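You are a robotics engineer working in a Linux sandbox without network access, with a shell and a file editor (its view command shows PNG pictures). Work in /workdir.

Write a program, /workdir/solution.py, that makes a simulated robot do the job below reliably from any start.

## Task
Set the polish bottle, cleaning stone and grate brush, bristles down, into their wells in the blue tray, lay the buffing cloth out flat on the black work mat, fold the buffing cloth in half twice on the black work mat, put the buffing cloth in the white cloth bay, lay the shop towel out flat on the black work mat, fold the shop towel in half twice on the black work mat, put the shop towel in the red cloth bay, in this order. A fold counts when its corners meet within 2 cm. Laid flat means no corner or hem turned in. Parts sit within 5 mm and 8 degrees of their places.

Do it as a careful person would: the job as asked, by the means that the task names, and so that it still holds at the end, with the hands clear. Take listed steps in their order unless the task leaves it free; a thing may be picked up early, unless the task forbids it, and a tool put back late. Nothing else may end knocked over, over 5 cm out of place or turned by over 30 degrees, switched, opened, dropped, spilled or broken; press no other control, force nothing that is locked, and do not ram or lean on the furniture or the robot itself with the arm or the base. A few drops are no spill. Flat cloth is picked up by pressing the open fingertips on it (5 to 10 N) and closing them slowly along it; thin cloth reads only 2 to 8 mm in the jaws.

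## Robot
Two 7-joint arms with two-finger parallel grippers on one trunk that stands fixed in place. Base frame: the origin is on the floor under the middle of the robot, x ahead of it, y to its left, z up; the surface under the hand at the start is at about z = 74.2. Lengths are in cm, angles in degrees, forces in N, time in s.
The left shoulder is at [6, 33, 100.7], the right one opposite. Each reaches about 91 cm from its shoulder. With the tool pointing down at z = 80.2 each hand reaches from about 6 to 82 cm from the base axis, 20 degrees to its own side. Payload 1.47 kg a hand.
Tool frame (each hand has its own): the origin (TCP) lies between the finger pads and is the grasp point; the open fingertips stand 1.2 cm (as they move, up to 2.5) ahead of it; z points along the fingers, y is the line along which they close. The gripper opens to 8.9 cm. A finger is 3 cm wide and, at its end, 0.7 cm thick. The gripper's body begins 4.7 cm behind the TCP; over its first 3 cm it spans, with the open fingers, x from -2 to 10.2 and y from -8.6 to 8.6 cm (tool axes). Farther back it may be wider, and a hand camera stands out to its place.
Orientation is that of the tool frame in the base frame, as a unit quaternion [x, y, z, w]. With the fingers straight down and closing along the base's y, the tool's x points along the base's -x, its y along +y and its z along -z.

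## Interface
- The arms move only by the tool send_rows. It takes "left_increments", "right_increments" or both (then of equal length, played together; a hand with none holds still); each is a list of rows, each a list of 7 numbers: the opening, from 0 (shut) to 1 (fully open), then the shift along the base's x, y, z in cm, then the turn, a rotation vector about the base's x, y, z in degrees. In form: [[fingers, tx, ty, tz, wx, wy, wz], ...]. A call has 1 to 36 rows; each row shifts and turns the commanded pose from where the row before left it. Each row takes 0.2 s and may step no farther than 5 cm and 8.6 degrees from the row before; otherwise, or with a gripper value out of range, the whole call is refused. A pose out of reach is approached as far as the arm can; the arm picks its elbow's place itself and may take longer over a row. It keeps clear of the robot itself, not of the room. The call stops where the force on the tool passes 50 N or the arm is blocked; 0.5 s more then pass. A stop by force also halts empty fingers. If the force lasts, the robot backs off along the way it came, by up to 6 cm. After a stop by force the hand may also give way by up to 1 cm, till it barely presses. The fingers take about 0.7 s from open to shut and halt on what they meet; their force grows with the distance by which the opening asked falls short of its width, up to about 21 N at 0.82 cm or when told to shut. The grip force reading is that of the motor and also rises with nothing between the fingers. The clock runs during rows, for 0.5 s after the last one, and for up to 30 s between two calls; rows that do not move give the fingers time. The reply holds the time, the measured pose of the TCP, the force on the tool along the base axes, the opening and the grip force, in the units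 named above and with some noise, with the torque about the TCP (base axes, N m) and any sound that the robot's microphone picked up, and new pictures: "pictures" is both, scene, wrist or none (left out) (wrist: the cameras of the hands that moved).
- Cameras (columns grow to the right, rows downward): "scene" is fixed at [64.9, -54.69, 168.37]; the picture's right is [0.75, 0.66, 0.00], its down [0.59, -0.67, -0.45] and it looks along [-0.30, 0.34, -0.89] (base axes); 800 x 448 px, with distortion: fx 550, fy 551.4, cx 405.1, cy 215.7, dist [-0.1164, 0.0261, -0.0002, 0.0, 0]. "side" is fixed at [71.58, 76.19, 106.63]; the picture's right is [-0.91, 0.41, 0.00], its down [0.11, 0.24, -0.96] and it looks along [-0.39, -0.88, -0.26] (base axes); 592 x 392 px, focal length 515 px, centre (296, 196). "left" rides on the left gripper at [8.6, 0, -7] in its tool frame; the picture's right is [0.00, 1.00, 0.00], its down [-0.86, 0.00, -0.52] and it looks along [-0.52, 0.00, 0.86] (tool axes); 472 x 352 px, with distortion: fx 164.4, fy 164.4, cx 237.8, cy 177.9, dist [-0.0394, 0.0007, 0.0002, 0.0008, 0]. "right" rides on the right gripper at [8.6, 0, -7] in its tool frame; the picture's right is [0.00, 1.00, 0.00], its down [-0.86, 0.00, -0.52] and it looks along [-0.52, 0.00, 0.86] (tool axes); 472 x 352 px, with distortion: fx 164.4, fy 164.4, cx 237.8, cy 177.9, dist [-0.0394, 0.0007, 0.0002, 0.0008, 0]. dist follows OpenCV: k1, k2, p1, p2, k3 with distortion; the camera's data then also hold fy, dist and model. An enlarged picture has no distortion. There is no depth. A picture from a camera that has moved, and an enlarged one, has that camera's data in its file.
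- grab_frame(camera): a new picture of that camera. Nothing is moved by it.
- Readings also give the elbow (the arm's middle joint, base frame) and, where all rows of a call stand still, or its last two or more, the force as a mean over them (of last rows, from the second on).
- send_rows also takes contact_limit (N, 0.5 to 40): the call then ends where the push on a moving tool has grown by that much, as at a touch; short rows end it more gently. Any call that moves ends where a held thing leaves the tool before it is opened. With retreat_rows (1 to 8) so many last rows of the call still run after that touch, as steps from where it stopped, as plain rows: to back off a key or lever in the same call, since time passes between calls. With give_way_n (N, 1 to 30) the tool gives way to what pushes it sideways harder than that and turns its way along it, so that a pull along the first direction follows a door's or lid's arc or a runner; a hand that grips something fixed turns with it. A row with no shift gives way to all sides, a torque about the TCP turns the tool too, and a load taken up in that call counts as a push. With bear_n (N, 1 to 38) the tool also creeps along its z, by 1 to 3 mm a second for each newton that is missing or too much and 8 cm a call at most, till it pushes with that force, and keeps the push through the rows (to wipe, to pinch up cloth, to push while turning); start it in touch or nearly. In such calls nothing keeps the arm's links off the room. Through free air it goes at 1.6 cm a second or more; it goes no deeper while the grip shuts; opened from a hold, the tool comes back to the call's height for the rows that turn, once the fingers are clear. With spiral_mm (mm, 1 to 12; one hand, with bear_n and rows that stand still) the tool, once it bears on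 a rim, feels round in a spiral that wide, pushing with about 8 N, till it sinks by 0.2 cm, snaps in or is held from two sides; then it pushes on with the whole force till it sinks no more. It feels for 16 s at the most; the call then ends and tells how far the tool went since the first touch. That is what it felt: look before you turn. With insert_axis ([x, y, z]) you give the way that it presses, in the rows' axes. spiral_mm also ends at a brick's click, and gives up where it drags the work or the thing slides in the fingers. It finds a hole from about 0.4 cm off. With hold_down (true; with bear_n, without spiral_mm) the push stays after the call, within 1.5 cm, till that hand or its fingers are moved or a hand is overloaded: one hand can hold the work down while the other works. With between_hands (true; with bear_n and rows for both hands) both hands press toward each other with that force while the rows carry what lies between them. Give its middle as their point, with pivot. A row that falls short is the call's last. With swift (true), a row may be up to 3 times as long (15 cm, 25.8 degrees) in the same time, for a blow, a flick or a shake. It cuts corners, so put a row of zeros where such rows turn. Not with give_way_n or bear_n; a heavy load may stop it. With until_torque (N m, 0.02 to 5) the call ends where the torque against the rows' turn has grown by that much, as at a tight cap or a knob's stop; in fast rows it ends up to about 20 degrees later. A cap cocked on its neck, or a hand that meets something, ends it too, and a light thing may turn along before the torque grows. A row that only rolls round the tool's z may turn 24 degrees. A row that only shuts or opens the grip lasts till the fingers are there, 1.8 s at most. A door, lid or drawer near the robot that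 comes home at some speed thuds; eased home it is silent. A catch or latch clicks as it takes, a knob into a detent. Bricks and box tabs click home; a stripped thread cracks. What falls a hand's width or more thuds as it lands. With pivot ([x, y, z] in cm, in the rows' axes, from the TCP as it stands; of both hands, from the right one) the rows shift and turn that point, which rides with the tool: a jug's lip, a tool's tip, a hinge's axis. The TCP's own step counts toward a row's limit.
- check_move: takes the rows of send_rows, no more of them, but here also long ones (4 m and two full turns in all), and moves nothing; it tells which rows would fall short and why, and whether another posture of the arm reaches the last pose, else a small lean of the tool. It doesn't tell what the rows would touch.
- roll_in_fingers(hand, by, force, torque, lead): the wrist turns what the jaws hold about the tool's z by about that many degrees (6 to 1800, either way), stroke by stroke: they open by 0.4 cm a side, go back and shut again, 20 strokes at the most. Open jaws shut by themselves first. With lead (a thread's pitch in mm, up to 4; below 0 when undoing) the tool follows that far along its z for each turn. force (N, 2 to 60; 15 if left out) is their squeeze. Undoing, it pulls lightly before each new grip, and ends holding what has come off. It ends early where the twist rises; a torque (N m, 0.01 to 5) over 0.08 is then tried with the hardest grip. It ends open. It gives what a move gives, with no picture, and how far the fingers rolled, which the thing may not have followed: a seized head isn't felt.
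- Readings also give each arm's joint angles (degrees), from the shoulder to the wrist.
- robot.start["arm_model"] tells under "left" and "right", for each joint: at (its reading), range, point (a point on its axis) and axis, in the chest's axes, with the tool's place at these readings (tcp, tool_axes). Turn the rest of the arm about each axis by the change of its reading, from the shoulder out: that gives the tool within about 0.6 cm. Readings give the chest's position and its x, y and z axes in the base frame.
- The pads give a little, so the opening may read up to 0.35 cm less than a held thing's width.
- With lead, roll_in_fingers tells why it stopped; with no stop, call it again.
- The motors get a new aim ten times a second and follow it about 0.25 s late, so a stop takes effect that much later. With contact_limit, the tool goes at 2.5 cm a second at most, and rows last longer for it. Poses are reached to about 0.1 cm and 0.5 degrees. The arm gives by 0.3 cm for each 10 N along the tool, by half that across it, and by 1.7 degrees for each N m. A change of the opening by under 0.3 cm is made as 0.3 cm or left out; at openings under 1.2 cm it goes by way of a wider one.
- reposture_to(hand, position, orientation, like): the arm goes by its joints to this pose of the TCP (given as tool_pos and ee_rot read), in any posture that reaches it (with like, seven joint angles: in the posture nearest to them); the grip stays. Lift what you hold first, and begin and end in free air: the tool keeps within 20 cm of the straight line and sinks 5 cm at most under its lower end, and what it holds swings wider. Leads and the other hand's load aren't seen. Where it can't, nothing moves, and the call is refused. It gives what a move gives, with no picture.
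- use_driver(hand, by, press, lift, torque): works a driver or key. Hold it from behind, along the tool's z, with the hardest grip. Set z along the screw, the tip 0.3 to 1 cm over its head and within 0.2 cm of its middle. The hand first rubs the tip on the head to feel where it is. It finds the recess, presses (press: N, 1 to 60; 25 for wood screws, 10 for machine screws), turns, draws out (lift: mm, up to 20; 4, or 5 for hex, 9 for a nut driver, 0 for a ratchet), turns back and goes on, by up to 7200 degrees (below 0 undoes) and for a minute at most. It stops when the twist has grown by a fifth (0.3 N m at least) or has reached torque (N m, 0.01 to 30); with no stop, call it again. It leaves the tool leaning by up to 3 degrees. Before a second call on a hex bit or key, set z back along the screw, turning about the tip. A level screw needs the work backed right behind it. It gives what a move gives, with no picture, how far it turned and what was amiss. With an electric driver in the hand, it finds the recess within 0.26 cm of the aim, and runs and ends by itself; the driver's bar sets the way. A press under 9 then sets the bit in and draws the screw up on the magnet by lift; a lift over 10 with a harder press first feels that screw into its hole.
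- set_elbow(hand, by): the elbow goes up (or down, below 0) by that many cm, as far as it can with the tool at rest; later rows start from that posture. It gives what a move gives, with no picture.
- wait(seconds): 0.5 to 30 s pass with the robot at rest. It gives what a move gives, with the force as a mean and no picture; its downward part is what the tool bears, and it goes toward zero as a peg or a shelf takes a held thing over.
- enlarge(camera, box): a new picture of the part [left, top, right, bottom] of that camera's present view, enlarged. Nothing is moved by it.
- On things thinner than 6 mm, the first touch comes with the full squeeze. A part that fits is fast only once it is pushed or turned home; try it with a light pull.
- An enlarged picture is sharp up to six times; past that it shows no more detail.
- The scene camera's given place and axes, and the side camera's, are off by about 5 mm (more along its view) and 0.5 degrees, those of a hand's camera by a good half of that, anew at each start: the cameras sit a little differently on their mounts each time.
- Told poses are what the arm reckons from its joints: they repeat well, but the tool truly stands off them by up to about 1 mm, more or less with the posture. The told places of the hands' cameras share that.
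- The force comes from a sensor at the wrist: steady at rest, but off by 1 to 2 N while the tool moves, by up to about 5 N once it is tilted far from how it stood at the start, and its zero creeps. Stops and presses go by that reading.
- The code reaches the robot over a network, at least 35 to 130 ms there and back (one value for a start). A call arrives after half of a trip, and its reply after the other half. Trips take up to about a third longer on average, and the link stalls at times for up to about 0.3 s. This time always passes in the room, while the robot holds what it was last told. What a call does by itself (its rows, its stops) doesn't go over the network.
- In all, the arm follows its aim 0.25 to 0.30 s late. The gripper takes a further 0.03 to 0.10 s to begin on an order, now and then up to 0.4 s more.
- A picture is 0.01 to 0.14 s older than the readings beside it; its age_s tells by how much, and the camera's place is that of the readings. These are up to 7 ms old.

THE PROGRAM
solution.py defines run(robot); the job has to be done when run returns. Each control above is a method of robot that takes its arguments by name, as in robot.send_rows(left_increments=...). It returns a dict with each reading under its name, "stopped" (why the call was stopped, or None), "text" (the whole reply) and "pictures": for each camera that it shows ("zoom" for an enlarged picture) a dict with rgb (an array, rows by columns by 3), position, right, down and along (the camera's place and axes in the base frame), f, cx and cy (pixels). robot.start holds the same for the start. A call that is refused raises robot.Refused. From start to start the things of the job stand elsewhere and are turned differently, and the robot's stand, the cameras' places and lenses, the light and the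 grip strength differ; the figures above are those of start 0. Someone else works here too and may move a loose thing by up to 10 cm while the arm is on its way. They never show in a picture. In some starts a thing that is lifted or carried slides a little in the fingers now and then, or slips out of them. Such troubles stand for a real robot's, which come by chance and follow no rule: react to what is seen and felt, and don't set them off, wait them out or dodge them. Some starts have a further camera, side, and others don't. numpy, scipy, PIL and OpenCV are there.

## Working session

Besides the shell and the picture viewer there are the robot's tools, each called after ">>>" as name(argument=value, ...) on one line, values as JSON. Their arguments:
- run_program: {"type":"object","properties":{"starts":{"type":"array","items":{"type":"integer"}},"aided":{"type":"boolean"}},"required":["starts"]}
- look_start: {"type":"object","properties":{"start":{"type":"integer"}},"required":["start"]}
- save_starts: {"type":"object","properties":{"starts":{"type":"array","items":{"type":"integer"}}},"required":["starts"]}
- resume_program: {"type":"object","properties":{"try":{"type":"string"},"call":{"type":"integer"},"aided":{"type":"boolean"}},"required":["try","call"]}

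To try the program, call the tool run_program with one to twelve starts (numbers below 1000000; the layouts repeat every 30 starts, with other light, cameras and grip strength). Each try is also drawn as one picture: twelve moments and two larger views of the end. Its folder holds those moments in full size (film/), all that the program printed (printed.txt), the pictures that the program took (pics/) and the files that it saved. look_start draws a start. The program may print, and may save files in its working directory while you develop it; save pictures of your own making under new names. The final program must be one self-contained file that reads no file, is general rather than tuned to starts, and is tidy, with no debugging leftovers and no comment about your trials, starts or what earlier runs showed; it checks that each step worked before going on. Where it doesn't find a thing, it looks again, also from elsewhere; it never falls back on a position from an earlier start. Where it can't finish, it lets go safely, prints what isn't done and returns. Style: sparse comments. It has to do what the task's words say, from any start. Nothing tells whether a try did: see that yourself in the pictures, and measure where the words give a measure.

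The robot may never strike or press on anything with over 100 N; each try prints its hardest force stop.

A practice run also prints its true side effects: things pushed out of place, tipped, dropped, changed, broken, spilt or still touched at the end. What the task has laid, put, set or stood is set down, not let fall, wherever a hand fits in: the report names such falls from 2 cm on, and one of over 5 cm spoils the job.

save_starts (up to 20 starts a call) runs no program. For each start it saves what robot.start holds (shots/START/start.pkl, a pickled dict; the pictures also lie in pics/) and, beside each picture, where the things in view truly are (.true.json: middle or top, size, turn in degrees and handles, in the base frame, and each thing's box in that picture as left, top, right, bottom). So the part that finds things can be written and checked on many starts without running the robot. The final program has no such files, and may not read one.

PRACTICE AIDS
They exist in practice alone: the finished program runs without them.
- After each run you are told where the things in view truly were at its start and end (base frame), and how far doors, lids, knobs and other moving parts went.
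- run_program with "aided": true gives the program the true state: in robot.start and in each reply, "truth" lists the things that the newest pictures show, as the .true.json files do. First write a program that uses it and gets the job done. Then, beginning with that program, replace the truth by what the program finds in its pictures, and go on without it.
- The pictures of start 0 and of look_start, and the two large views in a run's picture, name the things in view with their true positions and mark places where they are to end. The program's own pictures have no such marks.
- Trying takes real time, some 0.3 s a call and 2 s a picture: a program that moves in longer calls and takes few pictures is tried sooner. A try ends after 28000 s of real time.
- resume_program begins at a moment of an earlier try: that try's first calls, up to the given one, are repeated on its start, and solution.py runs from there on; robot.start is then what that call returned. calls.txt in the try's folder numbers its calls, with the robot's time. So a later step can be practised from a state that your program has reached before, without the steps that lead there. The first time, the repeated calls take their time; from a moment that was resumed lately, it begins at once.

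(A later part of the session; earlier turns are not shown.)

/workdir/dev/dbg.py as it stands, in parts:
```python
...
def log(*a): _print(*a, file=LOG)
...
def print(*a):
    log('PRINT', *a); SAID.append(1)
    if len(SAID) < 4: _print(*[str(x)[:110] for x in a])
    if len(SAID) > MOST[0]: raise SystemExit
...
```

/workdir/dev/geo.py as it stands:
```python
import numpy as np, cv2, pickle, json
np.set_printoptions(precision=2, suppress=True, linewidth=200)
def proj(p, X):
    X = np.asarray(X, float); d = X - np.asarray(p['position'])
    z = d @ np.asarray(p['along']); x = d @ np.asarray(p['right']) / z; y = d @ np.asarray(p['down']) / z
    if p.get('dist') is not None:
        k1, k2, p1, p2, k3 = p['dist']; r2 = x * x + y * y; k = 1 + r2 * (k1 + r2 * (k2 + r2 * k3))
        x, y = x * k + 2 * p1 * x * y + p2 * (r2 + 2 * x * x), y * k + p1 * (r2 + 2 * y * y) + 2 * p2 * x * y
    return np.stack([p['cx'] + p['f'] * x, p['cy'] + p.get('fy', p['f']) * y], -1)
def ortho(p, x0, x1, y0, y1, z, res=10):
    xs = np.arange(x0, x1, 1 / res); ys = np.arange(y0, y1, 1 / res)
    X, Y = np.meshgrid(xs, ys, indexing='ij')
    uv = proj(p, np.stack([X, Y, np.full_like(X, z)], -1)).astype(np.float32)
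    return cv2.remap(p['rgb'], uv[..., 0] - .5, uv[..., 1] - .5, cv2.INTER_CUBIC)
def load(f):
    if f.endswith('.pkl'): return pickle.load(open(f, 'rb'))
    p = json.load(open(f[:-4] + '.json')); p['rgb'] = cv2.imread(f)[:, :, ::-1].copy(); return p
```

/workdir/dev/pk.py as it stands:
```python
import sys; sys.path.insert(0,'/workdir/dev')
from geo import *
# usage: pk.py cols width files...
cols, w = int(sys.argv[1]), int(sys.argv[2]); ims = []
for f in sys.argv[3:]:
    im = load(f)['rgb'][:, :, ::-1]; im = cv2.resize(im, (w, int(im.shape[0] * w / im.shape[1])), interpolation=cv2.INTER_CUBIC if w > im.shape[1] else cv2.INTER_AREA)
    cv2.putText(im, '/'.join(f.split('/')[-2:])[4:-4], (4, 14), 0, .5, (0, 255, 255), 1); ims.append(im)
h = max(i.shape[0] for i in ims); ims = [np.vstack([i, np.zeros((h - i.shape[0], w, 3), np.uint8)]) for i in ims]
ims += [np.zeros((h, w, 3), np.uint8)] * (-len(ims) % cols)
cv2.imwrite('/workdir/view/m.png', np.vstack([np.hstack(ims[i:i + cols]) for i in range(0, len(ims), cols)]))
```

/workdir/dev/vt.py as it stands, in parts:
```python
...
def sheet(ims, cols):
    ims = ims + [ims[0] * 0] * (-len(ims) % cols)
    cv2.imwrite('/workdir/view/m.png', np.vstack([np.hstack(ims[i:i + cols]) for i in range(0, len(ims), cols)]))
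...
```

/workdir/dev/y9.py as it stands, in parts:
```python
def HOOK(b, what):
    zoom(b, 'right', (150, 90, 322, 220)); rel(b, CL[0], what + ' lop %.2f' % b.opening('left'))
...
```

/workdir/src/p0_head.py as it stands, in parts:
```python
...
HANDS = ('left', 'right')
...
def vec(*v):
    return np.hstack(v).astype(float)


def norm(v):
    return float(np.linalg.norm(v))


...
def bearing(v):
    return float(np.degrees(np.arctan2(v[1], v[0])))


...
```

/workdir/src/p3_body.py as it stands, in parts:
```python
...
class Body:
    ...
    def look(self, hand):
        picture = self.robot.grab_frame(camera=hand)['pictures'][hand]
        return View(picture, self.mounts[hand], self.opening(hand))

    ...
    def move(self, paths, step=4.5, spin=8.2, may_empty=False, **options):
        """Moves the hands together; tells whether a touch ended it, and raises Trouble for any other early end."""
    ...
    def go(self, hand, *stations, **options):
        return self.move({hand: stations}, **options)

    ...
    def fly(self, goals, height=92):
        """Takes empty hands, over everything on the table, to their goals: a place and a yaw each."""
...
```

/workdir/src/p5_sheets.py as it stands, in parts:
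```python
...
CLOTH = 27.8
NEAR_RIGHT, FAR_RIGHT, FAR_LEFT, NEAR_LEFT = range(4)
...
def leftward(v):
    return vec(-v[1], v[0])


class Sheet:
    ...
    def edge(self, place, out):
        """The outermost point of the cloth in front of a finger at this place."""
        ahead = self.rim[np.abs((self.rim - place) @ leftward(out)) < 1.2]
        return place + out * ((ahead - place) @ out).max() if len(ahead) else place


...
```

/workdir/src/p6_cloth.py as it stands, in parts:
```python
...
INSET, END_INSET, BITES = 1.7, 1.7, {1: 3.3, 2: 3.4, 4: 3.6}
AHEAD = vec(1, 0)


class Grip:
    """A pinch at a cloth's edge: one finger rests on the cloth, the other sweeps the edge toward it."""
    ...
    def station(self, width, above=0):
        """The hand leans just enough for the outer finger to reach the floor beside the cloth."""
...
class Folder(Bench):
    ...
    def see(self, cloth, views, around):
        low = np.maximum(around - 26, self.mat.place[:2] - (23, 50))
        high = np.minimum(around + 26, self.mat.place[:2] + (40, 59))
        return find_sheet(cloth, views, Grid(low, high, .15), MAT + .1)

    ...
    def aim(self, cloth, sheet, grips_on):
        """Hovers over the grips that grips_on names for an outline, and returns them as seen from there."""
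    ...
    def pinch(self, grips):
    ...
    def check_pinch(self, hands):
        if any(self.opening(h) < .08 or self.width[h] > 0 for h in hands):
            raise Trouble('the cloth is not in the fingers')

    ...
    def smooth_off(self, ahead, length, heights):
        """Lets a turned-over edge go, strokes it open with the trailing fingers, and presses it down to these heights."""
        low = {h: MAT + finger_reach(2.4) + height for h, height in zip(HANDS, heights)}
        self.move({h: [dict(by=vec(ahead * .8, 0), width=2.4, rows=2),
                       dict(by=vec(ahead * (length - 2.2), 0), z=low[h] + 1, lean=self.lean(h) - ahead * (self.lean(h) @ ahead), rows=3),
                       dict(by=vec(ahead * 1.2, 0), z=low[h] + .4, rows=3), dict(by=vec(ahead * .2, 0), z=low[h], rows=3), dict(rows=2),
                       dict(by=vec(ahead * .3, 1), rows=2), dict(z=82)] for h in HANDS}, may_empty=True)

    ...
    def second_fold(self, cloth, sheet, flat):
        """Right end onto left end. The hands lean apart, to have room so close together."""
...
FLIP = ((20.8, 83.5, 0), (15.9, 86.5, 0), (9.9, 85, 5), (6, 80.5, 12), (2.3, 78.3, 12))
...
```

```bash
cd /workdir; ls dev; for f in mk.sh ms.sh res.sh pin.sh zz.sh lg.sh r3.py y7.py y8.py y9.py dbg.py; do echo "--- $f"; cat dev/$f; done; grep -n "def second_fold" -A22 runs/085_start0/solution.py
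```

```text
dbg.py
e1.py
e10.py
e11.py
e12.py
e13.py
e14.py
e15.py
e16.py
e17.py
e18.py
e19.py
e2.py
e20.py
e21.py
e22.py
e23.py
e24.py
e25.py
e26.py
e27.py
e28.py
e29.py
e3.py
e4.py
e5.py
e6.py
e7.py
e8.py
e9.py
ey.py
geo.py
last.sh
lg.sh
lib0.py
lib1.py
mk.sh
mont.py
ms.sh
mt.py
ov.py
p6_hang.py
p6_old.py
pin.sh
pk.py
pv.py
q.sh
r1.py
r2.py
r3.py
res.sh
rs.sh
show.sh
states.py
summ.py
summ2.py
sv.py
t1.py
t2.py
t3.py
t4.py
t5.py
t6.py
t7.py
tw.py
vt.py
x1.py
x2.py
x3.py
x4.py
x5.py
x6.py
x7.py
x8.py
x9.py
y1.py
y2.py
y3.py
y4.py
y5.py
y6.py
y7.py
y8.py
y9.py
zm.sh
zs.sh
zz.sh
--- mk.sh
cd /workdir; cat src/p[0-8]*.py dev/dbg.py "$@" > solution.py; python3 -m py_compile solution.py; rm -rf __pycache__
--- ms.sh
# usage: ms.sh "runs" body.py -> solution.py that resumes with the state whose hands stand where the robot's do
cd /workdir; python3 dev/states.py $1 > /tmp/S.py
cat >> /tmp/S.py <<'F'
class Flat: pass
def run(robot):
    at = vec(robot.start['left_tool_pos'], robot.start['right_tool_pos']); S = min(STATES, key=lambda s: norm(vec(s['at']) - at))
    b = restore(robot, S); log('RESTORED', S['stage'], norm(vec(S['at']) - at)); flat = Flat(); flat.corners = np.array(S['flat'] or [])
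    if S['seen']: b.last_seen = np.mean(S['seen'], 0)
    try: body(b, CLOTHS[S['cloth']], flat)
    except Exception: print(traceback.format_exc()[-100:]); log(traceback.format_exc())
F
sh dev/mk.sh /tmp/S.py $2
--- res.sh
# usage: res.sh runnumber [pattern] -> stage results of each start
for d in /workdir/runs/$1_*; do echo "== $(basename $d)"; grep -h "^RESULT\|^PRINT\|Trouble:\|Error" $d/log.txt | grep "${2:-.}" | sed -E 's/^RESULT //; s/ +/ /g; s/\[ /[/; s/open //; s/top //; s/yellow/Y/; s/green/G/' | cut -c1-170; done
--- pin.sh
# usage: pin.sh runs... -> results and the readings of the firm pinches
for r in "$@"; do for d in /workdir/runs/${r}_*; do echo "== $(basename $d)"; awk '/^pinch/{p=1} /^ +#/&&p&&/gf [12][0-9]\./&&!/bear_n/&&!/op 0.0 /{l=$0} /^(aim|inspect|tighten|put_away)|look|zoom/{if(l!=""){gsub(/ F\[[^]]*\]| ey [^J]*J\[[^]]*\]| t[0-9.]+ send/,"",l); print l; l=""}; p=0} /^RESULT|^PRINT|^TAG/{print}' $d/log.txt | sed -E 's/^RESULT //; s/ +/ /g; s/\[ /[/g; s/open //; s/top //; s/yellow/Y/; s/green/G/' | cut -c1-160; done; done
--- zz.sh
# usage: zz.sh cols width runs... -> sheet of the enlarged pictures of these runs
cd /workdir; c=$1; w=$2; shift; shift; python3 dev/pk.py $c $w $(for r in "$@"; do for d in runs/${r}_*; do grep -E "#[0-9]+ zoom" $d/log.txt | sed -E 's/ *#([0-9]+).*/\1/' | xargs -r printf "$d/v%03d.pkl "; done; done)
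--- lg.sh
# usage: lg.sh run [from-pattern] -> the cloth part of a log, shortened
awk -v p="${2:-STATE}" '$0 ~ p {f=1} f' /workdir/runs/$1/log.txt | grep -v "^  File\|^    [a-z~^]\|^Traceback" | sed -E 's/ ey [-0-9]+ j7 [-0-9]+ J\[[^]]*\]//g; s/^STATE ([0-9]+).*/STATE \1/; s/ send / /; s/ +/ /g; s/\[ /[/g; s/, /,/g' | cut -c1-${3:-210}
--- r3.py
def do_cloth(b, cloth):
    b.last_seen = b.mat.place[:2] + ((-10, 35) if cloth is CLOTHS[0] else (16, 37))
    sheet = b.inspect(cloth)
    for _ in range(4):
        if b.shortfall(sheet) < -.7: break
        b.fetch(cloth, sheet); sheet = b.inspect(cloth); tag(b, cloth, 'fetched')
    b.spread(cloth, sheet); sheet = b.inspect(cloth); tag(b, cloth, 'spread')
    b.iron(sheet); flat = b.inspect(cloth); tag(b, cloth, 'flat'); state(b)
    b.first_fold(cloth, flat); sheet = b.inspect(cloth); tag(b, cloth, 'fold1'); state(b)
    b.second_fold(cloth, sheet, flat); sheet = b.inspect(cloth); tag(b, cloth, 'fold2'); state(b)
    b.put_away(cloth, sheet); b.fly({'right': (vec(b.last_seen, 92), -180)}); zoom(b, 'right', (60, 20, 412, 282)); tag(b, cloth, 'bay'); state(b)
def run(robot):
    b = Folder(Spy(robot)); BENCH[0] = b
    try:
        views = b.survey()
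        for part in PARTS: b.stow(part, views)
        b.park('right'); b.calibrate_left(); state(b)
        for cloth in CLOTHS: do_cloth(b, cloth)
    except Exception: print(traceback.format_exc()[-100:]); log(traceback.format_exc())
--- y7.py
def scoop_station(edge, out, yaw, inward, width, lean=35, above=0):
    _, across, along = tool_axes(yaw, -out * lean).T
    pad = vec(edge - out * inward, MAT + .7 * np.sin(np.radians(lean)) + .05 + above)
    return dict(to=pad - along * finger_reach(width) - across * np.sign(across[:2] @ out) * width / 2, yaw=yaw, lean=-out * lean, width=width)
def body(b, cloth, flat):
    sheet = b.inspect(cloth); rel(b, cloth, 'fold2')
    self = b; P = vec(sheet.centre, 75.5)
    self.park('left')
    out = sheet.outs[0]; far = leftward(out); aside = FROM_HEM - 7
    place = sheet.corners[NEAR_LEFT] + far * FROM_HEM + out * 13
    g = self.aim(cloth, sheet, lambda s: {'right': Grip(s.edge(place, out), out, bearing(out) - 90 * np.sign(cloth.bay[0]), 4)})['right']
    S = lambda *a, **k: scoop_station(g.edge, g.out, g.yaw, *a, lean=LEAN, **k)
    b.go('right', S(-1, 4.5, above=5), S(-.8, 4.5, above=.6), dict(S(-.6, 4.5), rows=3), dict(S(IN, 4.5), rows=6), dict(rows=1)); zoom(b, 'right', (150, 90, 322, 220)); rel(b, cloth, 'under')
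    b.go('right', *[S(IN + .3 * k / 8, w) for k, w in enumerate(np.linspace(4.5, 1.3, 9))], dict(rows=1)); zoom(b, 'right', (150, 90, 322, 220))
    b.go('right', dict(S(IN + .3, .4), width=0)); b.go('right', dict(rows=2))
    rel(b, cloth, 'pinched'); zoom(b, 'right', (150, 90, 322, 220))
    self.go('right', *[dict(by=vec(-out * back, up), lean=-out * lean) for back, up, lean in ((1.5, 4.5, 20), (3.5, 4.5, 5), (4, 3, 0), (1, 4.5, 0))], step=2); rel(b, cloth, 'lift')
    peek(b, b.place('right') - 8 * UP, 14)
    bay, outward = self.in_tray(cloth.bay)[:2], self.tray.axes[:2, 0] * np.sign(cloth.bay[0])
    self.last_seen = bay; bay = bay + leftward(-outward) * aside - outward * .7
    self.go('right', dict(z=104), dict(to=vec(max(bay[0], 40), bay[1] + 4, 104), yaw=bearing(self.tray.axes[:, 0]) - 270), step=3); rel(b, cloth, 'over')
    self.go('right', *[dict(to=vec(bay + outward * (s + (z > 80) * 1.2), z + (z > 80) * 1.), lean=outward * lean) for s, z, lean in SLIDE_IN], step=1.5)
    self.go('right', dict(by=vec(-outward * .8, .3), width=2.4, rows=2), dict(by=vec(-outward, 2), rows=3), dict(by=3 * UP), dict(z=92, lean=(0, 0)), may_empty=True)
    b.fly({'right': (vec(b.last_seen, 92), -180)}); zoom(b, 'right', (120, 60, 352, 232)); rel(b, cloth, 'bay')
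FROM_HEM, IN, LEAN = 6, 1.5, 35
--- y8.py
def body(b, cloth, flat):
    WATCH[0] = cloth.name; tr(b); tag(b, cloth, 'fold1'); c = true(cloth); self = b
    sheet = b.inspect(cloth); b.park('left')
    start = flat.corners[NEAR_RIGHT]; out, far = sheet.outs[0], leftward(sheet.outs[0])
    b.fly({'right': (vec(c[1][0] + 4, c[1][1] + 2, 78.5), 0)}, 86); zoom(b, 'right', (90, 60, 290, 200))
    b.fly({'right': (vec(c[1][0] + 1.5, c[1][1] + 2, 80), -90)}, 84) if 0 else None
    self.fly({'right': (vec(start + far * END_INSET - out, 86), bearing(far))}, 86)
    BITES[2] = BITE
    grips = self.aim(cloth, sheet, lambda s: {'right': Grip(s.edge(start + far * END_INSET, out), out, bearing(far), 2)})
    self.move({h: [g.station(g.widths[0], above) for above in (4, .8)] for h, g in grips.items()})
    self.move({h: [dict(g.station(g.widths[0], .25), rows=2), dict(rows=1)] for h, g in grips.items()})
    S = grips['right'].sweep()
    for part in (S[:1], S[1:4], S[4:6], S[6:8], S[8:]):
        self.move({'right': part}, bear_n=6); zoom(b, 'right', (170, 130, 302, 230)); rel(b, cloth, 'sweep')
    self.move({h: [dict(by=-.22 * self.axes(h)[:, 2], rows=2)] for h in grips})
    self.move({h: [dict(width=0)] for h in grips}); b.go('right', dict(rows=2)); zoom(b, 'right', (170, 130, 302, 230)); rel(b, cloth, 'shut')
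    b.go('right', dict(by=vec(-out, 3)), step=2); zoom(b, 'right', (170, 130, 302, 230)); tag(b, cloth, 'up %.2f' % b.opening('right'))
BITE = 5.0
--- y9.py
def HOOK(b, what):
    zoom(b, 'right', (150, 90, 322, 220)); rel(b, CL[0], what + ' lop %.2f' % b.opening('left'))
CL = [0]
def body(b, cloth, flat):
    CL[0] = cloth
    sheet = b.inspect(cloth); tag(b, cloth, 'fold1')
    b.second_fold(cloth, sheet, flat); sheet = b.inspect(cloth); rel(b, cloth, 'fold2'); state(b)
    c = true(cloth)[0]; b.park('left'); b.fly({'right': (vec(sheet.centre, 90), -180)}); zoom(b, 'right', (120, 60, 352, 232))
--- dbg.py
import pickle, time, traceback
np.set_printoptions(precision=2, suppress=True, linewidth=200)
_print = print
LOG = open('log.txt', 'w', buffering=1)
TRUTH = {}
CALLS = [0]
def log(*a): _print(*a, file=LOG)
SAID = []
def print(*a):
    log('PRINT', *a); SAID.append(1)
    if len(SAID) < 4: _print(*[str(x)[:110] for x in a])
    if len(SAID) > MOST[0]: raise SystemExit
MOST = [6]
def short(x):
    if isinstance(x, Pose): return f'<{x.place} {bearing(x.axes[:, 0]):.0f}>'
    if isinstance(x, (list, tuple)): return '(' + ' '.join(short(v) for v in x[:5]) + ')'
    if isinstance(x, dict): return '{' + ' '.join(f'{k}:{short(v)}' for k, v in x.items()) + '}'
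    if isinstance(x, float): return f'{x:.2f}'
    if isinstance(x, np.ndarray): return str(x).replace('\n', '') if x.size < 13 else f'arr{x.shape}'
    if isinstance(x, Sheet): return f'[area {x.area:.0f} corners {x.corners.round(1).tolist()} sides {x.sides} gaps {x.gaps}]'
    if isinstance(x, Grip): return f'[{x.edge} yaw {x.yaw:.0f}]'
    if callable(x): return ''
    if hasattr(x, 'name'): return x.name
    if isinstance(x, (View, Model, Grid, Mount)) or hasattr(x, 'robot'): return ''
    return str(x)
class Spy:
    def __init__(s, robot): s._r = robot; s.start = robot.start; s.Refused = robot.Refused; s.last = robot.start; s.note(robot.start)
    def note(s, r):
        if 'left_tool_pos' in r: s.last = r
        for t in r.get('truth') or []: TRUTH[t['name']] = t
    def __getattr__(s, name):
        def f(**k):
            CALLS[0] += 1; r = getattr(s._r, name)(**k); s.note(r)
            if name in ('send_rows', 'set_elbow', 'reposture_to'):
                hs = [h for h in HANDS if h + '_increments' in k or k.get('hand') == h]
                odd = [l[:200] for l in r['text'].split('\n') if any(w in l for w in ('out of reach', 'leant', 'sound', 'heard', 'spiral', 'felt'))]
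                log(f'   #{CALLS[0]} t{r["time_s"]}', name[:4], {a: b for a, b in k.items() if 'incr' not in a} or '', *[f'{h[0]} {vec(r[h + "_tool_pos"])} F{r[h + "_ft_force"]} op {r[h + "_opening"]} gf {r[h + "_gripper_force"]} ey {r[h + "_elbow"][1]:.0f} j7 {r[h + "_joint angles"][6]:.0f} J{np.round(r[h + "_joint angles"][:5]).astype(int).tolist()}' for h in hs], (r['stopped'] or '')[15:75], *odd)
            elif name == 'check_move': log(f'   #{CALLS[0]} check', r['text'][:200].replace('\n', ' '))
            elif name in ('grab_frame', 'enlarge'):
                p = list(r['pictures'].values())[0]; cam = k['camera']
                pickle.dump(dict(p, truth=r.get('truth'), hand=cam, offset=BENCH[0].mounts[cam].offset if cam in HANDS else None, white=BENCH[0].mounts[cam].white if cam in HANDS else None, pose={a: b for a, b in s.last.items() if a not in ('pictures', 'truth', 'arm_model')}), open(f'v{CALLS[0]:03d}.pkl', 'wb'))
                log(f'   #{CALLS[0]} {"look" if name == "grab_frame" else "zoom"} {cam}')
                for t in r.get('truth') or []:
                    if 'own_corners' in t and t['name'] == WATCH[0]:
                        c = np.array(t['own_corners']); D = lambda *p: vec([np.linalg.norm(c[i] - c[j]) for i, j in p]).round(1)
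                        line = f"      true {str(c.round(1).tolist()).replace(' ', '')} d {D((0, 1), (1, 2), (2, 3), (3, 0), (0, 2), (1, 3))} open {t['lies_open']} top {t['top_z']}"
                        if line != getattr(s, 'line', 0): log(line)
                        s.line = line
                    elif t['name'] == WATCH[0]: log('      true', t['centre'], 'yaw', t['yaw'], 'tilt', t['tilt'])
            return r
        return f
BENCH = [None]; WATCH = [None]
def traced(owner, name):
    g = getattr(owner, name) if owner else globals()[name]
    def f(*a, **k):
        if owner:
            BENCH[0] = a[0]
            for x in a[1:2]:
                if hasattr(x, 'name'): WATCH[0] = x.name
            log(name, short(a[1:]))
        out = g(*a, **k)
        if out is not None: log(' ->', name, short(out))
        return out
    setattr(owner, name, f) if owner else globals().__setitem__(name, f)
def trace(owner, *names):
    for n in names:
        if owner is None or hasattr(owner, n): traced(owner, n)
trace(Bench, 'survey', 'calibrate_right', 'candidates', 'approach', 'locate', 'insert', 'is_seated', 'back_off', 'stow', 'rearrange', 'shift', 'refit_tray', 'free_spot', 'calibrate_left')
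trace(None, 'fit')
trace(Folder, 'inspect', 'aim', 'pinch', 'tighten', 'fetch', 'spread', 'first_fold', 'second_fold', 'put_away', 'smooth', 'lay_out', 'pack', 'unfold', 'adjust', 'drop_cloth')
def state(b): log('STATE', CALLS[0], repr(dict(tray=(b.tray.place.tolist(), bearing(b.tray.axes[:, 0])), mat=(b.mat.place.tolist(), bearing(b.mat.axes[:, 0])), mounts={h: (m.offset.tolist(), m.white.tolist()) for h, m in b.mounts.items()})))
def restore(robot, S):
    b = Folder(Spy(robot)); BENCH[0] = b; b.seated = list(PARTS)
    b.tray, b.mat = (Pose(S[k][0], turn(0, 0, S[k][1])) for k in ('tray', 'mat'))
    for h, (o, w) in S['mounts'].items(): b.mounts[h].offset, b.mounts[h].white = vec(o), np.float32(w)
    b.last_seen = b.work_spot(); state(b); return b
def zoom(b, h, box=(100, 60, 372, 260)): b.robot.enlarge(camera=h, box=list(box))
CAMS = {}
def peek(b, X, rad=9, cam='side'):
    if cam not in CAMS: CAMS[cam] = b.robot.grab_frame(camera=cam)['pictures'][cam]
    p = CAMS[cam]; H, W = p['rgb'].shape[:2]
    d = vec(X) - p['position']; z = d @ p['along']; u = p['cx'] + p['f'] * (d @ p['right']) / z; v = p['cy'] + p['f'] * (d @ p['down']) / z; w = p['f'] * rad / z
    b.robot.enlarge(camera=cam, box=[int(max(0, u - w)), int(max(0, v - w * .6)), int(min(W, u + w)), int(min(H, v + w * .6))])
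def true(cloth): return np.array(TRUTH[cloth.name]['own_corners'])
def tr(b, tag='', h='right'): log('TAG', tag); b.robot.grab_frame(camera=h)
def pats(b, ways, layers, hover=2.5):
    touch = MAT + finger_reach(0) + .1 * layers - .05
    b.move({h: [dict(z=max(b.place(h)[2], 82), width=0), dict(to=vec(w[0][0][0], 82), yaw=w[0][1], lean=(0, 0))] for h, w in ways.items()})
    b.move({h: [s for pts, yaw in w for s in [dict(to=vec(pts[0], touch + hover), yaw=yaw, rows=2)] + [dict(to=vec(p, touch + (.35 if k < len(pts) - 1 else 0)), rows=4) for k, p in enumerate(pts)] + [dict(rows=2), dict(z=touch + hover, rows=2)]] + [dict(z=84)] for h, w in ways.items()}, may_empty=True)
def tag(b, cloth, what):
    c = true(cloth); t = TRUTH[cloth.name]; D = lambda *p: vec([np.linalg.norm(c[i] - c[j]) for i, j in p]).round(1)
    log('RESULT', cloth.tint, what, '#%d' % CALLS[0], 'open', t['lies_open'], 'top', t['top_z'], str(c.round(1).tolist()).replace(' ', ''), D((0, 1), (1, 2), (2, 3), (3, 0), (0, 2), (1, 3)))
def rel(b, cloth, what, axis=None):
    tr(b); c = true(cloth); d = c[1:] - c[0]; P = np.linalg.norm(c[:, None] - c, axis=-1).max(); H = np.linalg.norm((c[:, None] - c)[..., :2], axis=-1).max()
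    log('RESULT', cloth.tint, what, '#%d' % CALLS[0], 'hand', b.place('right').round(1), 'op', b.opening('right'), 'c0', c[0].round(1), 'rel', str(d.round(1).tolist()).replace(' ', ''), f'max {P:.1f} xy {H:.1f}')
def HOOK(b, what): pass
1098:    def second_fold(self, cloth, sheet, flat):
1099-        """Right end onto left end. The hands lean apart, to have room so close together."""
1100-        start, goal = (min(flat.corners[k], sheet.corners[k], key=lambda c: norm(c - sheet.corners[k]) or 1.6) for k in (NEAR_RIGHT, NEAR_LEFT))
1101-        out, far = sheet.outs[0], leftward(sheet.outs[0])
1102-        self.fly({'right': (vec(start + far * END_INSET - out, 86), bearing(far))}, 86)
1103-        self.pinch(self.aim(cloth, sheet, lambda s: {'right': Grip(s.edge(start + far * END_INSET, out), out, bearing(far), 2)}))
1104-        inset = (self.place('right')[:2] - start) @ far
1105-        self.go('right', dict(by=vec(-far * .65, .5), lean=far * 15, rows=3))
1106-        place = sheet.corners[FAR_RIGHT] - far * 1.8
1107-        self.pinch(self.aim(cloth, sheet, lambda s: {'left': Grip(s.edge(place, out), out, bearing(far) + 180, 2)}))
1108-        leans = {'left': -14, 'right': 12}
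1109-        self.move({h: [dict(by=vec(-out + far * (.6 if h == 'left' else .1), 3), lean=far * leans[h])] for h in HANDS}, step=2)
1110-        insets = {h: inset + .4 + (self.place(h) - self.place('right'))[:2] @ far for h in HANDS}
1111-        out, far = sheet.outs[2], -leftward(sheet.outs[2])
1112-        self.last_seen = sheet.centre + out * CLOTH / 4
1113-        self.move({h: [dict(to=vec(goal + far * insets[h] - out * s, z), yaw=bearing(far) + 180 * (h == 'left'), lean=far * leans[h] - out * lean)
1114-                       for s, z, lean in FLIP] for h in HANDS}, step=2)
1115-        self.check_pinch(HANDS)
1116-        self.smooth_off(out, 3.9, (1.2, .45))
1117-        self.move({h: [dict(by=vec(-far * leans[h] / 3, 4), lean=(0, 0))] for h in HANDS})
1118-
1119-    def put_away(self, cloth, sheet):
1120-        """Lifts the packet by its last crease, and draws it in over the bay's outer wall so that it lies down in one piece."""
```

```bash
cd /workdir; python3 - <<'E'
import re
s=open('src/p6_cloth.py').read()
a=s.index('    def second_fold'); b=s.index('    def put_away')
new='''    def second_fold(self, cloth, sheet, flat):
        """Right end onto left end. The hands lean apart, to have room so close together."""
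        start, goal = (flat.corners[k] if norm(flat.corners[k] - sheet.corners[k]) < 1.6 else sheet.corners[k] for k in (NEAR_RIGHT, NEAR_LEFT))
        out, far = sheet.outs[0], leftward(sheet.outs[0])
        self.fly({'right': (vec(start + far * END_INSET - out, 86), bearing(far))}, 86)
        self.pinch(self.aim(cloth, sheet, lambda s: {'right': Grip(s.edge(start + far * END_INSET, out), out, bearing(far), 2, DRAW[0])}))
        HOOK(self, 'right')
        inset = (self.place('right')[:2] - start) @ far
        self.go('right', dict(by=vec(-far * .65, .5), lean=far * 15, rows=3))
        place = sheet.corners[FAR_RIGHT] - far * 1.8
        grip = Grip(sheet.edge(place, out), out, bearing(far) + 180, 2)
        self.fly({'left': (vec(grip.station(4)['to'][:2], 86), grip.yaw)}, 86)
        closer = self.see(cloth, sheet.views + [self.look('left')], sheet.centre)
        log('EDGE', grip.edge, closer.edge(place, out))
        grip.edge = closer.edge(place, out)
        self.pinch({'left': grip})
        HOOK(self, 'left')
        leans = {'left': -14, 'right': 12}
        self.move({h: [dict(by=vec(-out + far * (.6 if h == 'left' else .1), 3), lean=far * leans[h])] for h in HANDS}, step=2)
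        HOOK(self, 'up')
        insets = {h: inset + .4 + (self.place(h) - self.place('right'))[:2] @ far for h in HANDS}
        out, far = sheet.outs[2], -leftward(sheet.outs[2])
        self.last_seen = sheet.centre + out * CLOTH / 4
        self.move({h: [dict(to=vec(goal + far * insets[h] - out * s, z), yaw=bearing(far) + 180 * (h == 'left'), lean=far * leans[h] - out * lean)
                       for s, z, lean in FLIP] for h in HANDS}, step=2)
        self.check_pinch(HANDS)
        HOOK(self, 'land')
        self.smooth_off(out, 3.9, (1.2, .45))
        self.move({h: [dict(by=vec(-far * leans[h] / 3, 4), lean=(0, 0))] for h in HANDS})

'''
s=s[:a]+new+s[b:]
s=s.replace("AHEAD = vec(1, 0)\n","DRAW = [0]\n")
open('src/p6_cloth.py','w').write(s)
E
grep -n AHEAD src/*; (cat dev/y9.py; echo "DRAW[0] = .8") > dev/z1.py; sh dev/ms.sh 076 dev/z1.py; cat dev/states.py
```

```text
import re, sys, glob, ast
out = []
for d in sys.argv[1:]:
    for f in sorted(glob.glob(f'/workdir/runs/{d}*/log.txt')):
        at = {}; cloth = 0; flat = None; last = None; stage = ''
        for line in open(f):
            if line.startswith('   #'):
                for h, v in re.findall(r' ([lr]) \[([^]]*)\] F', line): at[h] = [float(x) for x in v.split()]
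            if line.startswith(' -> inspect'): last = ast.literal_eval(re.search(r'corners (\[\[.*?\]\])', line).group(1))
            if line.startswith('RESULT'):
                w = line.split(); cloth = int(w[1] == 'green'); stage = w[2]
                if stage == 'flat': flat = last
            if line.startswith('STATE') and len(at) == 2:
                S = ast.literal_eval(line.split(' ', 2)[2]); S.update(at=at['l'] + at['r'], cloth=cloth, flat=S.get('flat') or flat, stage=stage, seen=last); out.append(S)
print('STATES =', out)
```

>>> resume_program(try="076_start28", call=217, aided=true)

```text
start 28: the program ran to its end; ended at 456 s after 42 calls; force stops 0; side effects: none; picture: runs/089_start28/film.png
truly, at the start (base frame, cm): polish bottle middle [55.1, -21.6, 80.1], turned -42.0 degrees; cleaning stone middle [63.4, -9.0, 76.3], turned 173.0 degrees; grate brush middle [44.8, -14.5, 76.1], turned 79.0 degrees; buffing cloth middle [39.5, 22.6, 74.6], its own corners [[29.0, 35.9, 74.1], [30.5, 9.8, 74.1], [49.3, 8.9, 74.1], [49.3, 35.1, 74.1]], 62% lying open; black work mat top [50.6, -11.1, 74.2], turned -90.0 degrees; white cloth bay top [41.6, -45.3, 74.3], turned -90.0 degrees; shop towel middle [67.2, 22.5, 74.8], its own corners [[64.6, 37.5, 74.1], [51.6, 14.6, 74.2], [72.5, 7.3, 74.1], [81.8, 31.4, 74.1]], 61% lying open; red cloth bay top [59.6, -45.3, 74.3], turned -90.0 degrees; care kit tray middle [50.6, -42.1, 75.5], turned -90.0 degrees
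truly, at the end (base frame, cm): polish bottle middle [38.0, -32.6, 80.3], turned -42.0 degrees; cleaning stone middle [46.6, -32.5, 76.5], turned 90.0 degrees; grate brush middle [60.1, -32.5, 76.3], turned 90.0 degrees; buffing cloth middle [42.0, -45.2, 75.4], its own corners [[36.6, -47.8, 74.7], [36.9, -50.6, 75.8], [35.0, -50.7, 75.2], [34.6, -48.7, 74.7]], 23% lying open; black work mat top [50.6, -11.1, 74.2], turned -90.0 degrees; white cloth bay top [41.7, -45.3, 74.3], turned -90.0 degrees; shop towel middle [41.9, -2.5, 75.0], its own corners [[35.8, 3.9, 74.3], [36.4, 3.5, 75.0], [35.2, 4.6, 74.7], [35.5, 4.0, 74.5]], 28% lying open; red cloth bay top [59.7, -45.3, 74.3], turned -90.0 degrees; care kit tray middle [50.7, -42.1, 75.5], turned -90.0 degrees
```

```bash
cd /workdir; sh dev/res.sh 089; grep EDGE runs/089*/log.txt; sh dev/zz.sh 3 400 089
```

```text
== 089_start28
G fold1 #3 0.52 75.9 [[35.7,3.9,74.3],[35.5,-24.0,74.3],[34.8,-23.8,75.4],[35.4,4.0,75.5]] [27.9 1.3 27.8 1.2 27.7 28. ]
G right lop 0.00 #13 hand [37. -20.4 76.8] op 0.92 c0 [35.7 3.9 74.3] rel [[0.6,-24.5,1.4],[-0.1,-23.9,2.8],[-0.3,0.1,1.2]] max 24.6 xy 24.6
G left lop 0.23 #27 hand [36.4 -20.4 77.3] op 0.92 c0 [35.8 3.9 74.3] rel [[0.2,-24.5,1.8],[-0.9,-23.8,2.8],[0.2,0.0,1.2]] max 24.6 xy 24.5
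G up lop 0.23 #30 hand [36.6 -19.3 80.3] op 0.92 c0 [35.8 3.9 74.3] rel [[0.4,-23.5,4.8],[-0.7,-22.8,5.9],[0.2,0.0,1.2]] max 24.0 xy 23.5
G land lop 0.23 #33 hand [37.4 1.6 78.3] op 0.92 c0 [35.8 3.9 74.3] rel [[1.2,-2.8,2.9],[0.1,-1.9,3.8],[-0.2,0.0,0.7]] max 4.2 xy 3.1
G fold2 #39 hand [42. -15.8 94. ] op 2.44 c0 [35.8 3.9 74.3] rel [[0.6,-0.4,0.7],[-0.6,0.7,0.4],[-0.3,0.1,0.2]] max 1.7 xy 1.6
EDGE [ 47.09 -25.  ] [ 47.11 -24.63]
```

View /workdir/view/m.png

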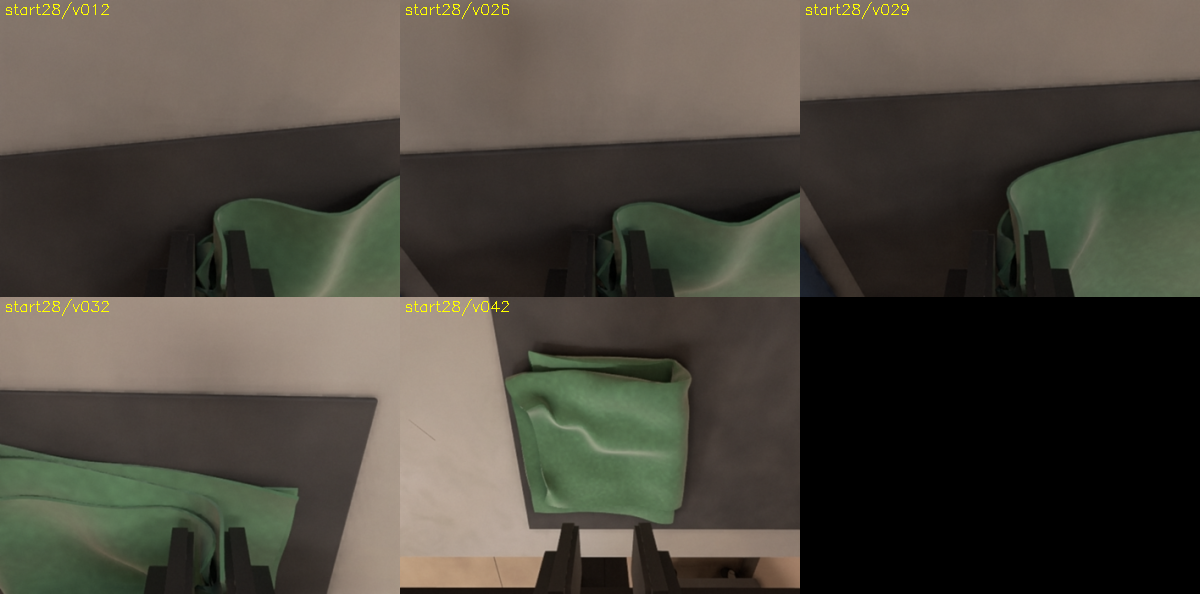

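>>> resume_program(try="076_start0", call=131, aided=true)

```text
start 0: the program ran to its end; ended at 275 s after 38 calls; force stops 0; side effects: none; picture: runs/090_start0/film.png
truly, at the start (base frame, cm): polish bottle middle [46.0, -0.5, 80.1], turned 168.0 degrees; cleaning stone middle [33.0, -6.5, 76.3], turned -17.0 degrees; grate brush middle [51.1, -21.3, 76.1], turned -60.0 degrees; buffing cloth middle [29.9, 26.3, 74.5], its own corners [[19.6, 39.8, 74.1], [20.8, 13.5, 74.1], [39.4, 12.4, 74.1], [40.0, 38.9, 74.1]], 64% lying open; black work mat top [40.6, -11.1, 74.2], turned -90.0 degrees; white cloth bay top [31.6, -45.3, 74.3], turned -90.0 degrees; shop towel middle [59.6, 26.7, 74.9], its own corners [[54.1, 40.9, 74.1], [45.8, 15.9, 74.2], [67.5, 12.9, 74.1], [72.2, 38.2, 74.1]], 61% lying open; red cloth bay top [49.6, -45.3, 74.3], turned -90.0 degrees; care kit tray middle [40.6, -42.1, 75.5], turned -90.0 degrees
truly, at the end (base frame, cm): polish bottle middle [27.8, -32.5, 80.3], turned 168.0 degrees; cleaning stone middle [36.6, -32.4, 76.5], turned -91.0 degrees; grate brush middle [50.0, -32.6, 76.3], turned -91.0 degrees; buffing cloth middle [37.0, -1.9, 74.7], its own corners [[30.6, 4.8, 74.3], [31.1, 4.3, 75.8], [30.6, 5.1, 74.4], [30.6, 4.8, 74.3]], 27% lying open; black work mat top [40.6, -11.1, 74.2], turned -90.0 degrees; white cloth bay top [31.6, -45.3, 74.3], turned -90.0 degrees; shop towel middle [59.6, 26.7, 74.9], its own corners [[54.1, 40.9, 74.1], [45.8, 15.9, 74.2], [67.5, 12.9, 74.1], [72.2, 38.2, 74.1]], 61% lying open; red cloth bay top [49.6, -45.3, 74.3], turned -90.0 degrees; care kit tray middle [40.6, -42.1, 75.5], turned -90.0 degrees; polish carton middle [80.2, 34.1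, 80.5], turned -88.0 degrees; gas valve middle [46.2, 76.1, 77.1], turned -90.0 degrees
```

```bash
cd /workdir; sh dev/res.sh 090; grep EDGE runs/090*/log.txt; sh dev/zz.sh 3 400 090
```

```text
== 090_start0
Y fold1 #3 0.5 76.3 [[30.5,4.8,74.3],[31.0,-23.1,74.3],[30.5,-22.7,75.5],[30.6,4.9,75.5]] [27.9 1.4 27.6 1.2 27.5 28. ]
Y right lop 0.00 #13 hand [32.6 -19.5 76.8] op 0.26 c0 [30.5 4.8 74.3] rel [[0.6,-23.9,0.1],[-0.6,-23.8,2.9],[0.1,0.1,1.2]] max 24.0 xy 24.0
Y left lop 0.93 #23 hand [32. -19.4 77.4] op 0.26 c0 [30.6 4.8 74.3] rel [[0.6,-24.2,0.3],[-1.0,-24.0,2.7],[0.7,-0.1,1.3]] max 24.2 xy 24.2
Y up lop 0.26 #26 hand [32.1 -18.4 80.4] op 0.26 c0 [30.6 4.8 74.3] rel [[0.6,-23.2,3.3],[-0.7,-23.1,5.9],[0.7,-0.1,1.3]] max 23.9 xy 23.2
Y land lop 0.26 #29 hand [32.6 2.2 78.3] op 0.26 c0 [30.6 4.8 74.3] rel [[0.9,-3.0,1.4],[-0.4,-2.3,3.7],[0.2,0.0,0.8]] max 4.4 xy 3.1
Y fold2 #35 hand [40. -14.5 94. ] op 2.4 c0 [30.6 4.8 74.3] rel [[0.5,-0.5,1.5],[0.0,0.3,0.1],[0.0,0.0,0.0]] max 1.7 xy 0.9
EDGE [ 42.06 -23.48] [ 42.04 -23.78]
```

View /workdir/view/m.png

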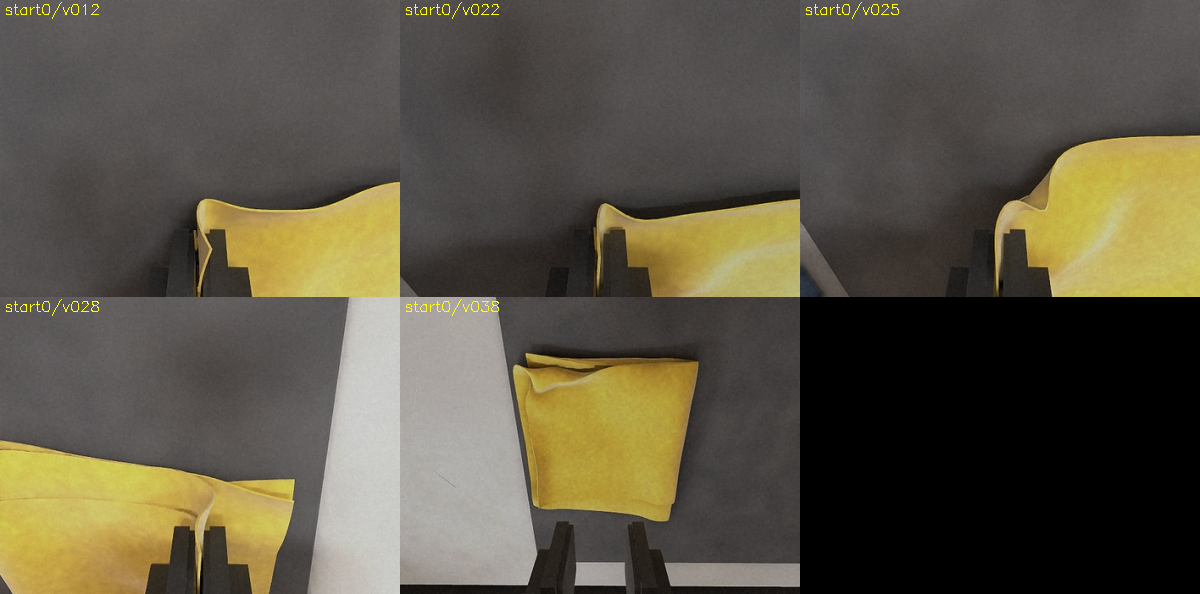

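```bash
cd /workdir; sh dev/res.sh 085; sh dev/res.sh 080 | tail -4; sh dev/zz.sh 3 400 085
```

```text
== 085_start0
Y fold2 #4 hand [40. -13.9 94.1] op 0.0 c0 [30.5 4.8 74.3] rel [[0.3,-0.3,1.4],[-0.1,0.5,1.0],[-0.2,-0.3,0.1]] max 1.5 xy 0.9
Y under #10 hand [36.4 -6.6 77.8] op 4.51 c0 [30.5 4.8 74.3] rel [[0.3,-0.2,1.4],[-0.1,0.5,1.0],[-0.2,-0.3,0.1]] max 1.4 xy 0.8
Y pinched #15 hand [36.3 -8. 76.9] op 0.38 c0 [30.5 4.8 74.3] rel [[0.1,-1.4,1.4],[-0.2,0.0,1.0],[-0.2,-0.2,0.2]] max 2.0 xy 1.4
Y lift #18 hand [36.3 2. 93.3] op 0.32 c0 [30.4 0.4 77.9] rel [[0.1,2.9,2.7],[0.0,2.4,1.1],[0.6,1.6,0.4]] max 4.0 xy 2.9
Y over #23 hand [40. -42.2 103.9] op 0.32 c0 [ 41.4 -48.7 88.6] rel [[-2.7,1.0,2.7],[-1.7,0.8,1.1],[-0.9,1.3,0.4]] max 3.9 xy 2.9
Y bay #29 hand [31.5 -45.2 92. ] op 2.4 c0 [ 25.6 -53.4 74.5] rel [[2.3,1.6,1.3],[0.8,1.5,1.2],[0.5,0.9,0.5]] max 3.1 xy 2.8
Y slide #66 hand [28. -45.2 85.5] c0 [ 22.3 -50.9 74.1] rel [[-2.5,0.3,2.4],[-3.1,0.3,0.7],[-2.1,1.6,0.0]]
Y slide #69 hand [32.5 -45.3 81.5] c0 [ 22.9 -52.4 76.5] rel [[1.0,1.3,-0.6],[0.3,1.2,0.0],[0.2,0.7,0.1]]
Y slide #71 hand [37.5 -45.3 77.8] c0 [ 24.4 -52.3 74.5] rel [[2.3,1.3,1.3],[0.9,1.2,1.1],[0.3,1.0,0.8]]
Y bay #74 0.26 77.2 [[24.4,-52.3,74.5],[26.7,-51.0,75.8],[25.3,-51.1,75.6],[24.8,-51.3,75.3]] [2.9 1.4 0.6 1.3 1.9 2. ]
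```

View /workdir/view/m.png

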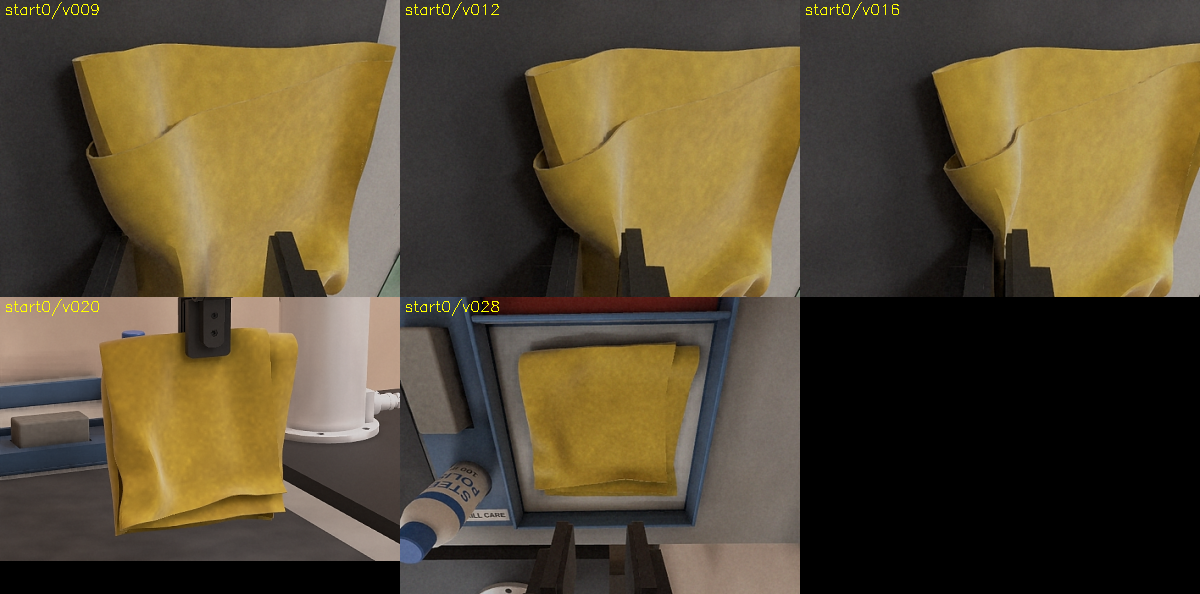

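```bash
cd /workdir; ls runs/085_start0 runs/085_start0/film runs/085_start0/pics | head -60; cat dev/pk.py; python3 - <<'E'
import cv2,glob,numpy as np
a=cv2.imread(sorted(glob.glob('/workdir/runs/085_start0/pics/*side*.png'))[0]); print(a.shape)
b=cv2.imread('/workdir/start0/pics/000_side.png')
cv2.imwrite('/workdir/view/m.png',np.hstack([a,b]))
E
```

```text
runs/085_start0:
calls.txt
film
film.png
log.txt
pics
printed.txt
solution.py
v002.pkl
v003.pkl
v004.pkl
v007.pkl
v009.pkl
v010.pkl
v012.pkl
v015.pkl
v016.pkl
v018.pkl
v019.pkl
v020.pkl
v023.pkl
v028.pkl
v029.pkl

runs/085_start0/film:
00_283s.png
01_283s.png
02_298s.png
03_298s.png
04_298s.png
05_298s.png
06_321s.png
07_321s.png
08_321s.png
09_321s.png
10_328s.png
11_328s.png

runs/085_start0/pics:
198_right.json
198_right.png
200_left.json
200_left.png
201_right.json
201_right.png
202_right.json
202_right.png
205_right.json
205_right.png
207_zoom.json
207_zoom.png
208_right.json
208_right.png
211_zoom.json
211_zoom.png
214_right.json
214_right.png
215_zoom.json
215_zoom.png
217_right.json
import sys; sys.path.insert(0,'/workdir/dev')
from geo import *
# usage: pk.py cols width files...
cols, w = int(sys.argv[1]), int(sys.argv[2]); ims = []
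for f in sys.argv[3:]:
    im = load(f)['rgb'][:, :, ::-1]; im = cv2.resize(im, (w, int(im.shape[0] * w / im.shape[1])), interpolation=cv2.INTER_CUBIC if w > im.shape[1] else cv2.INTER_AREA)
    cv2.putText(im, '/'.join(f.split('/')[-2:])[4:-4], (4, 14), 0, .5, (0, 255, 255), 1); ims.append(im)
h = max(i.shape[0] for i in ims); ims = [np.vstack([i, np.zeros((h - i.shape[0], w, 3), np.uint8)]) for i in ims]
ims += [np.zeros((h, w, 3), np.uint8)] * (-len(ims) % cols)
cv2.imwrite('/workdir/view/m.png', np.vstack([np.hstack(ims[i:i + cols]) for i in range(0, len(ims), cols)]))
(392, 592, 3)
```

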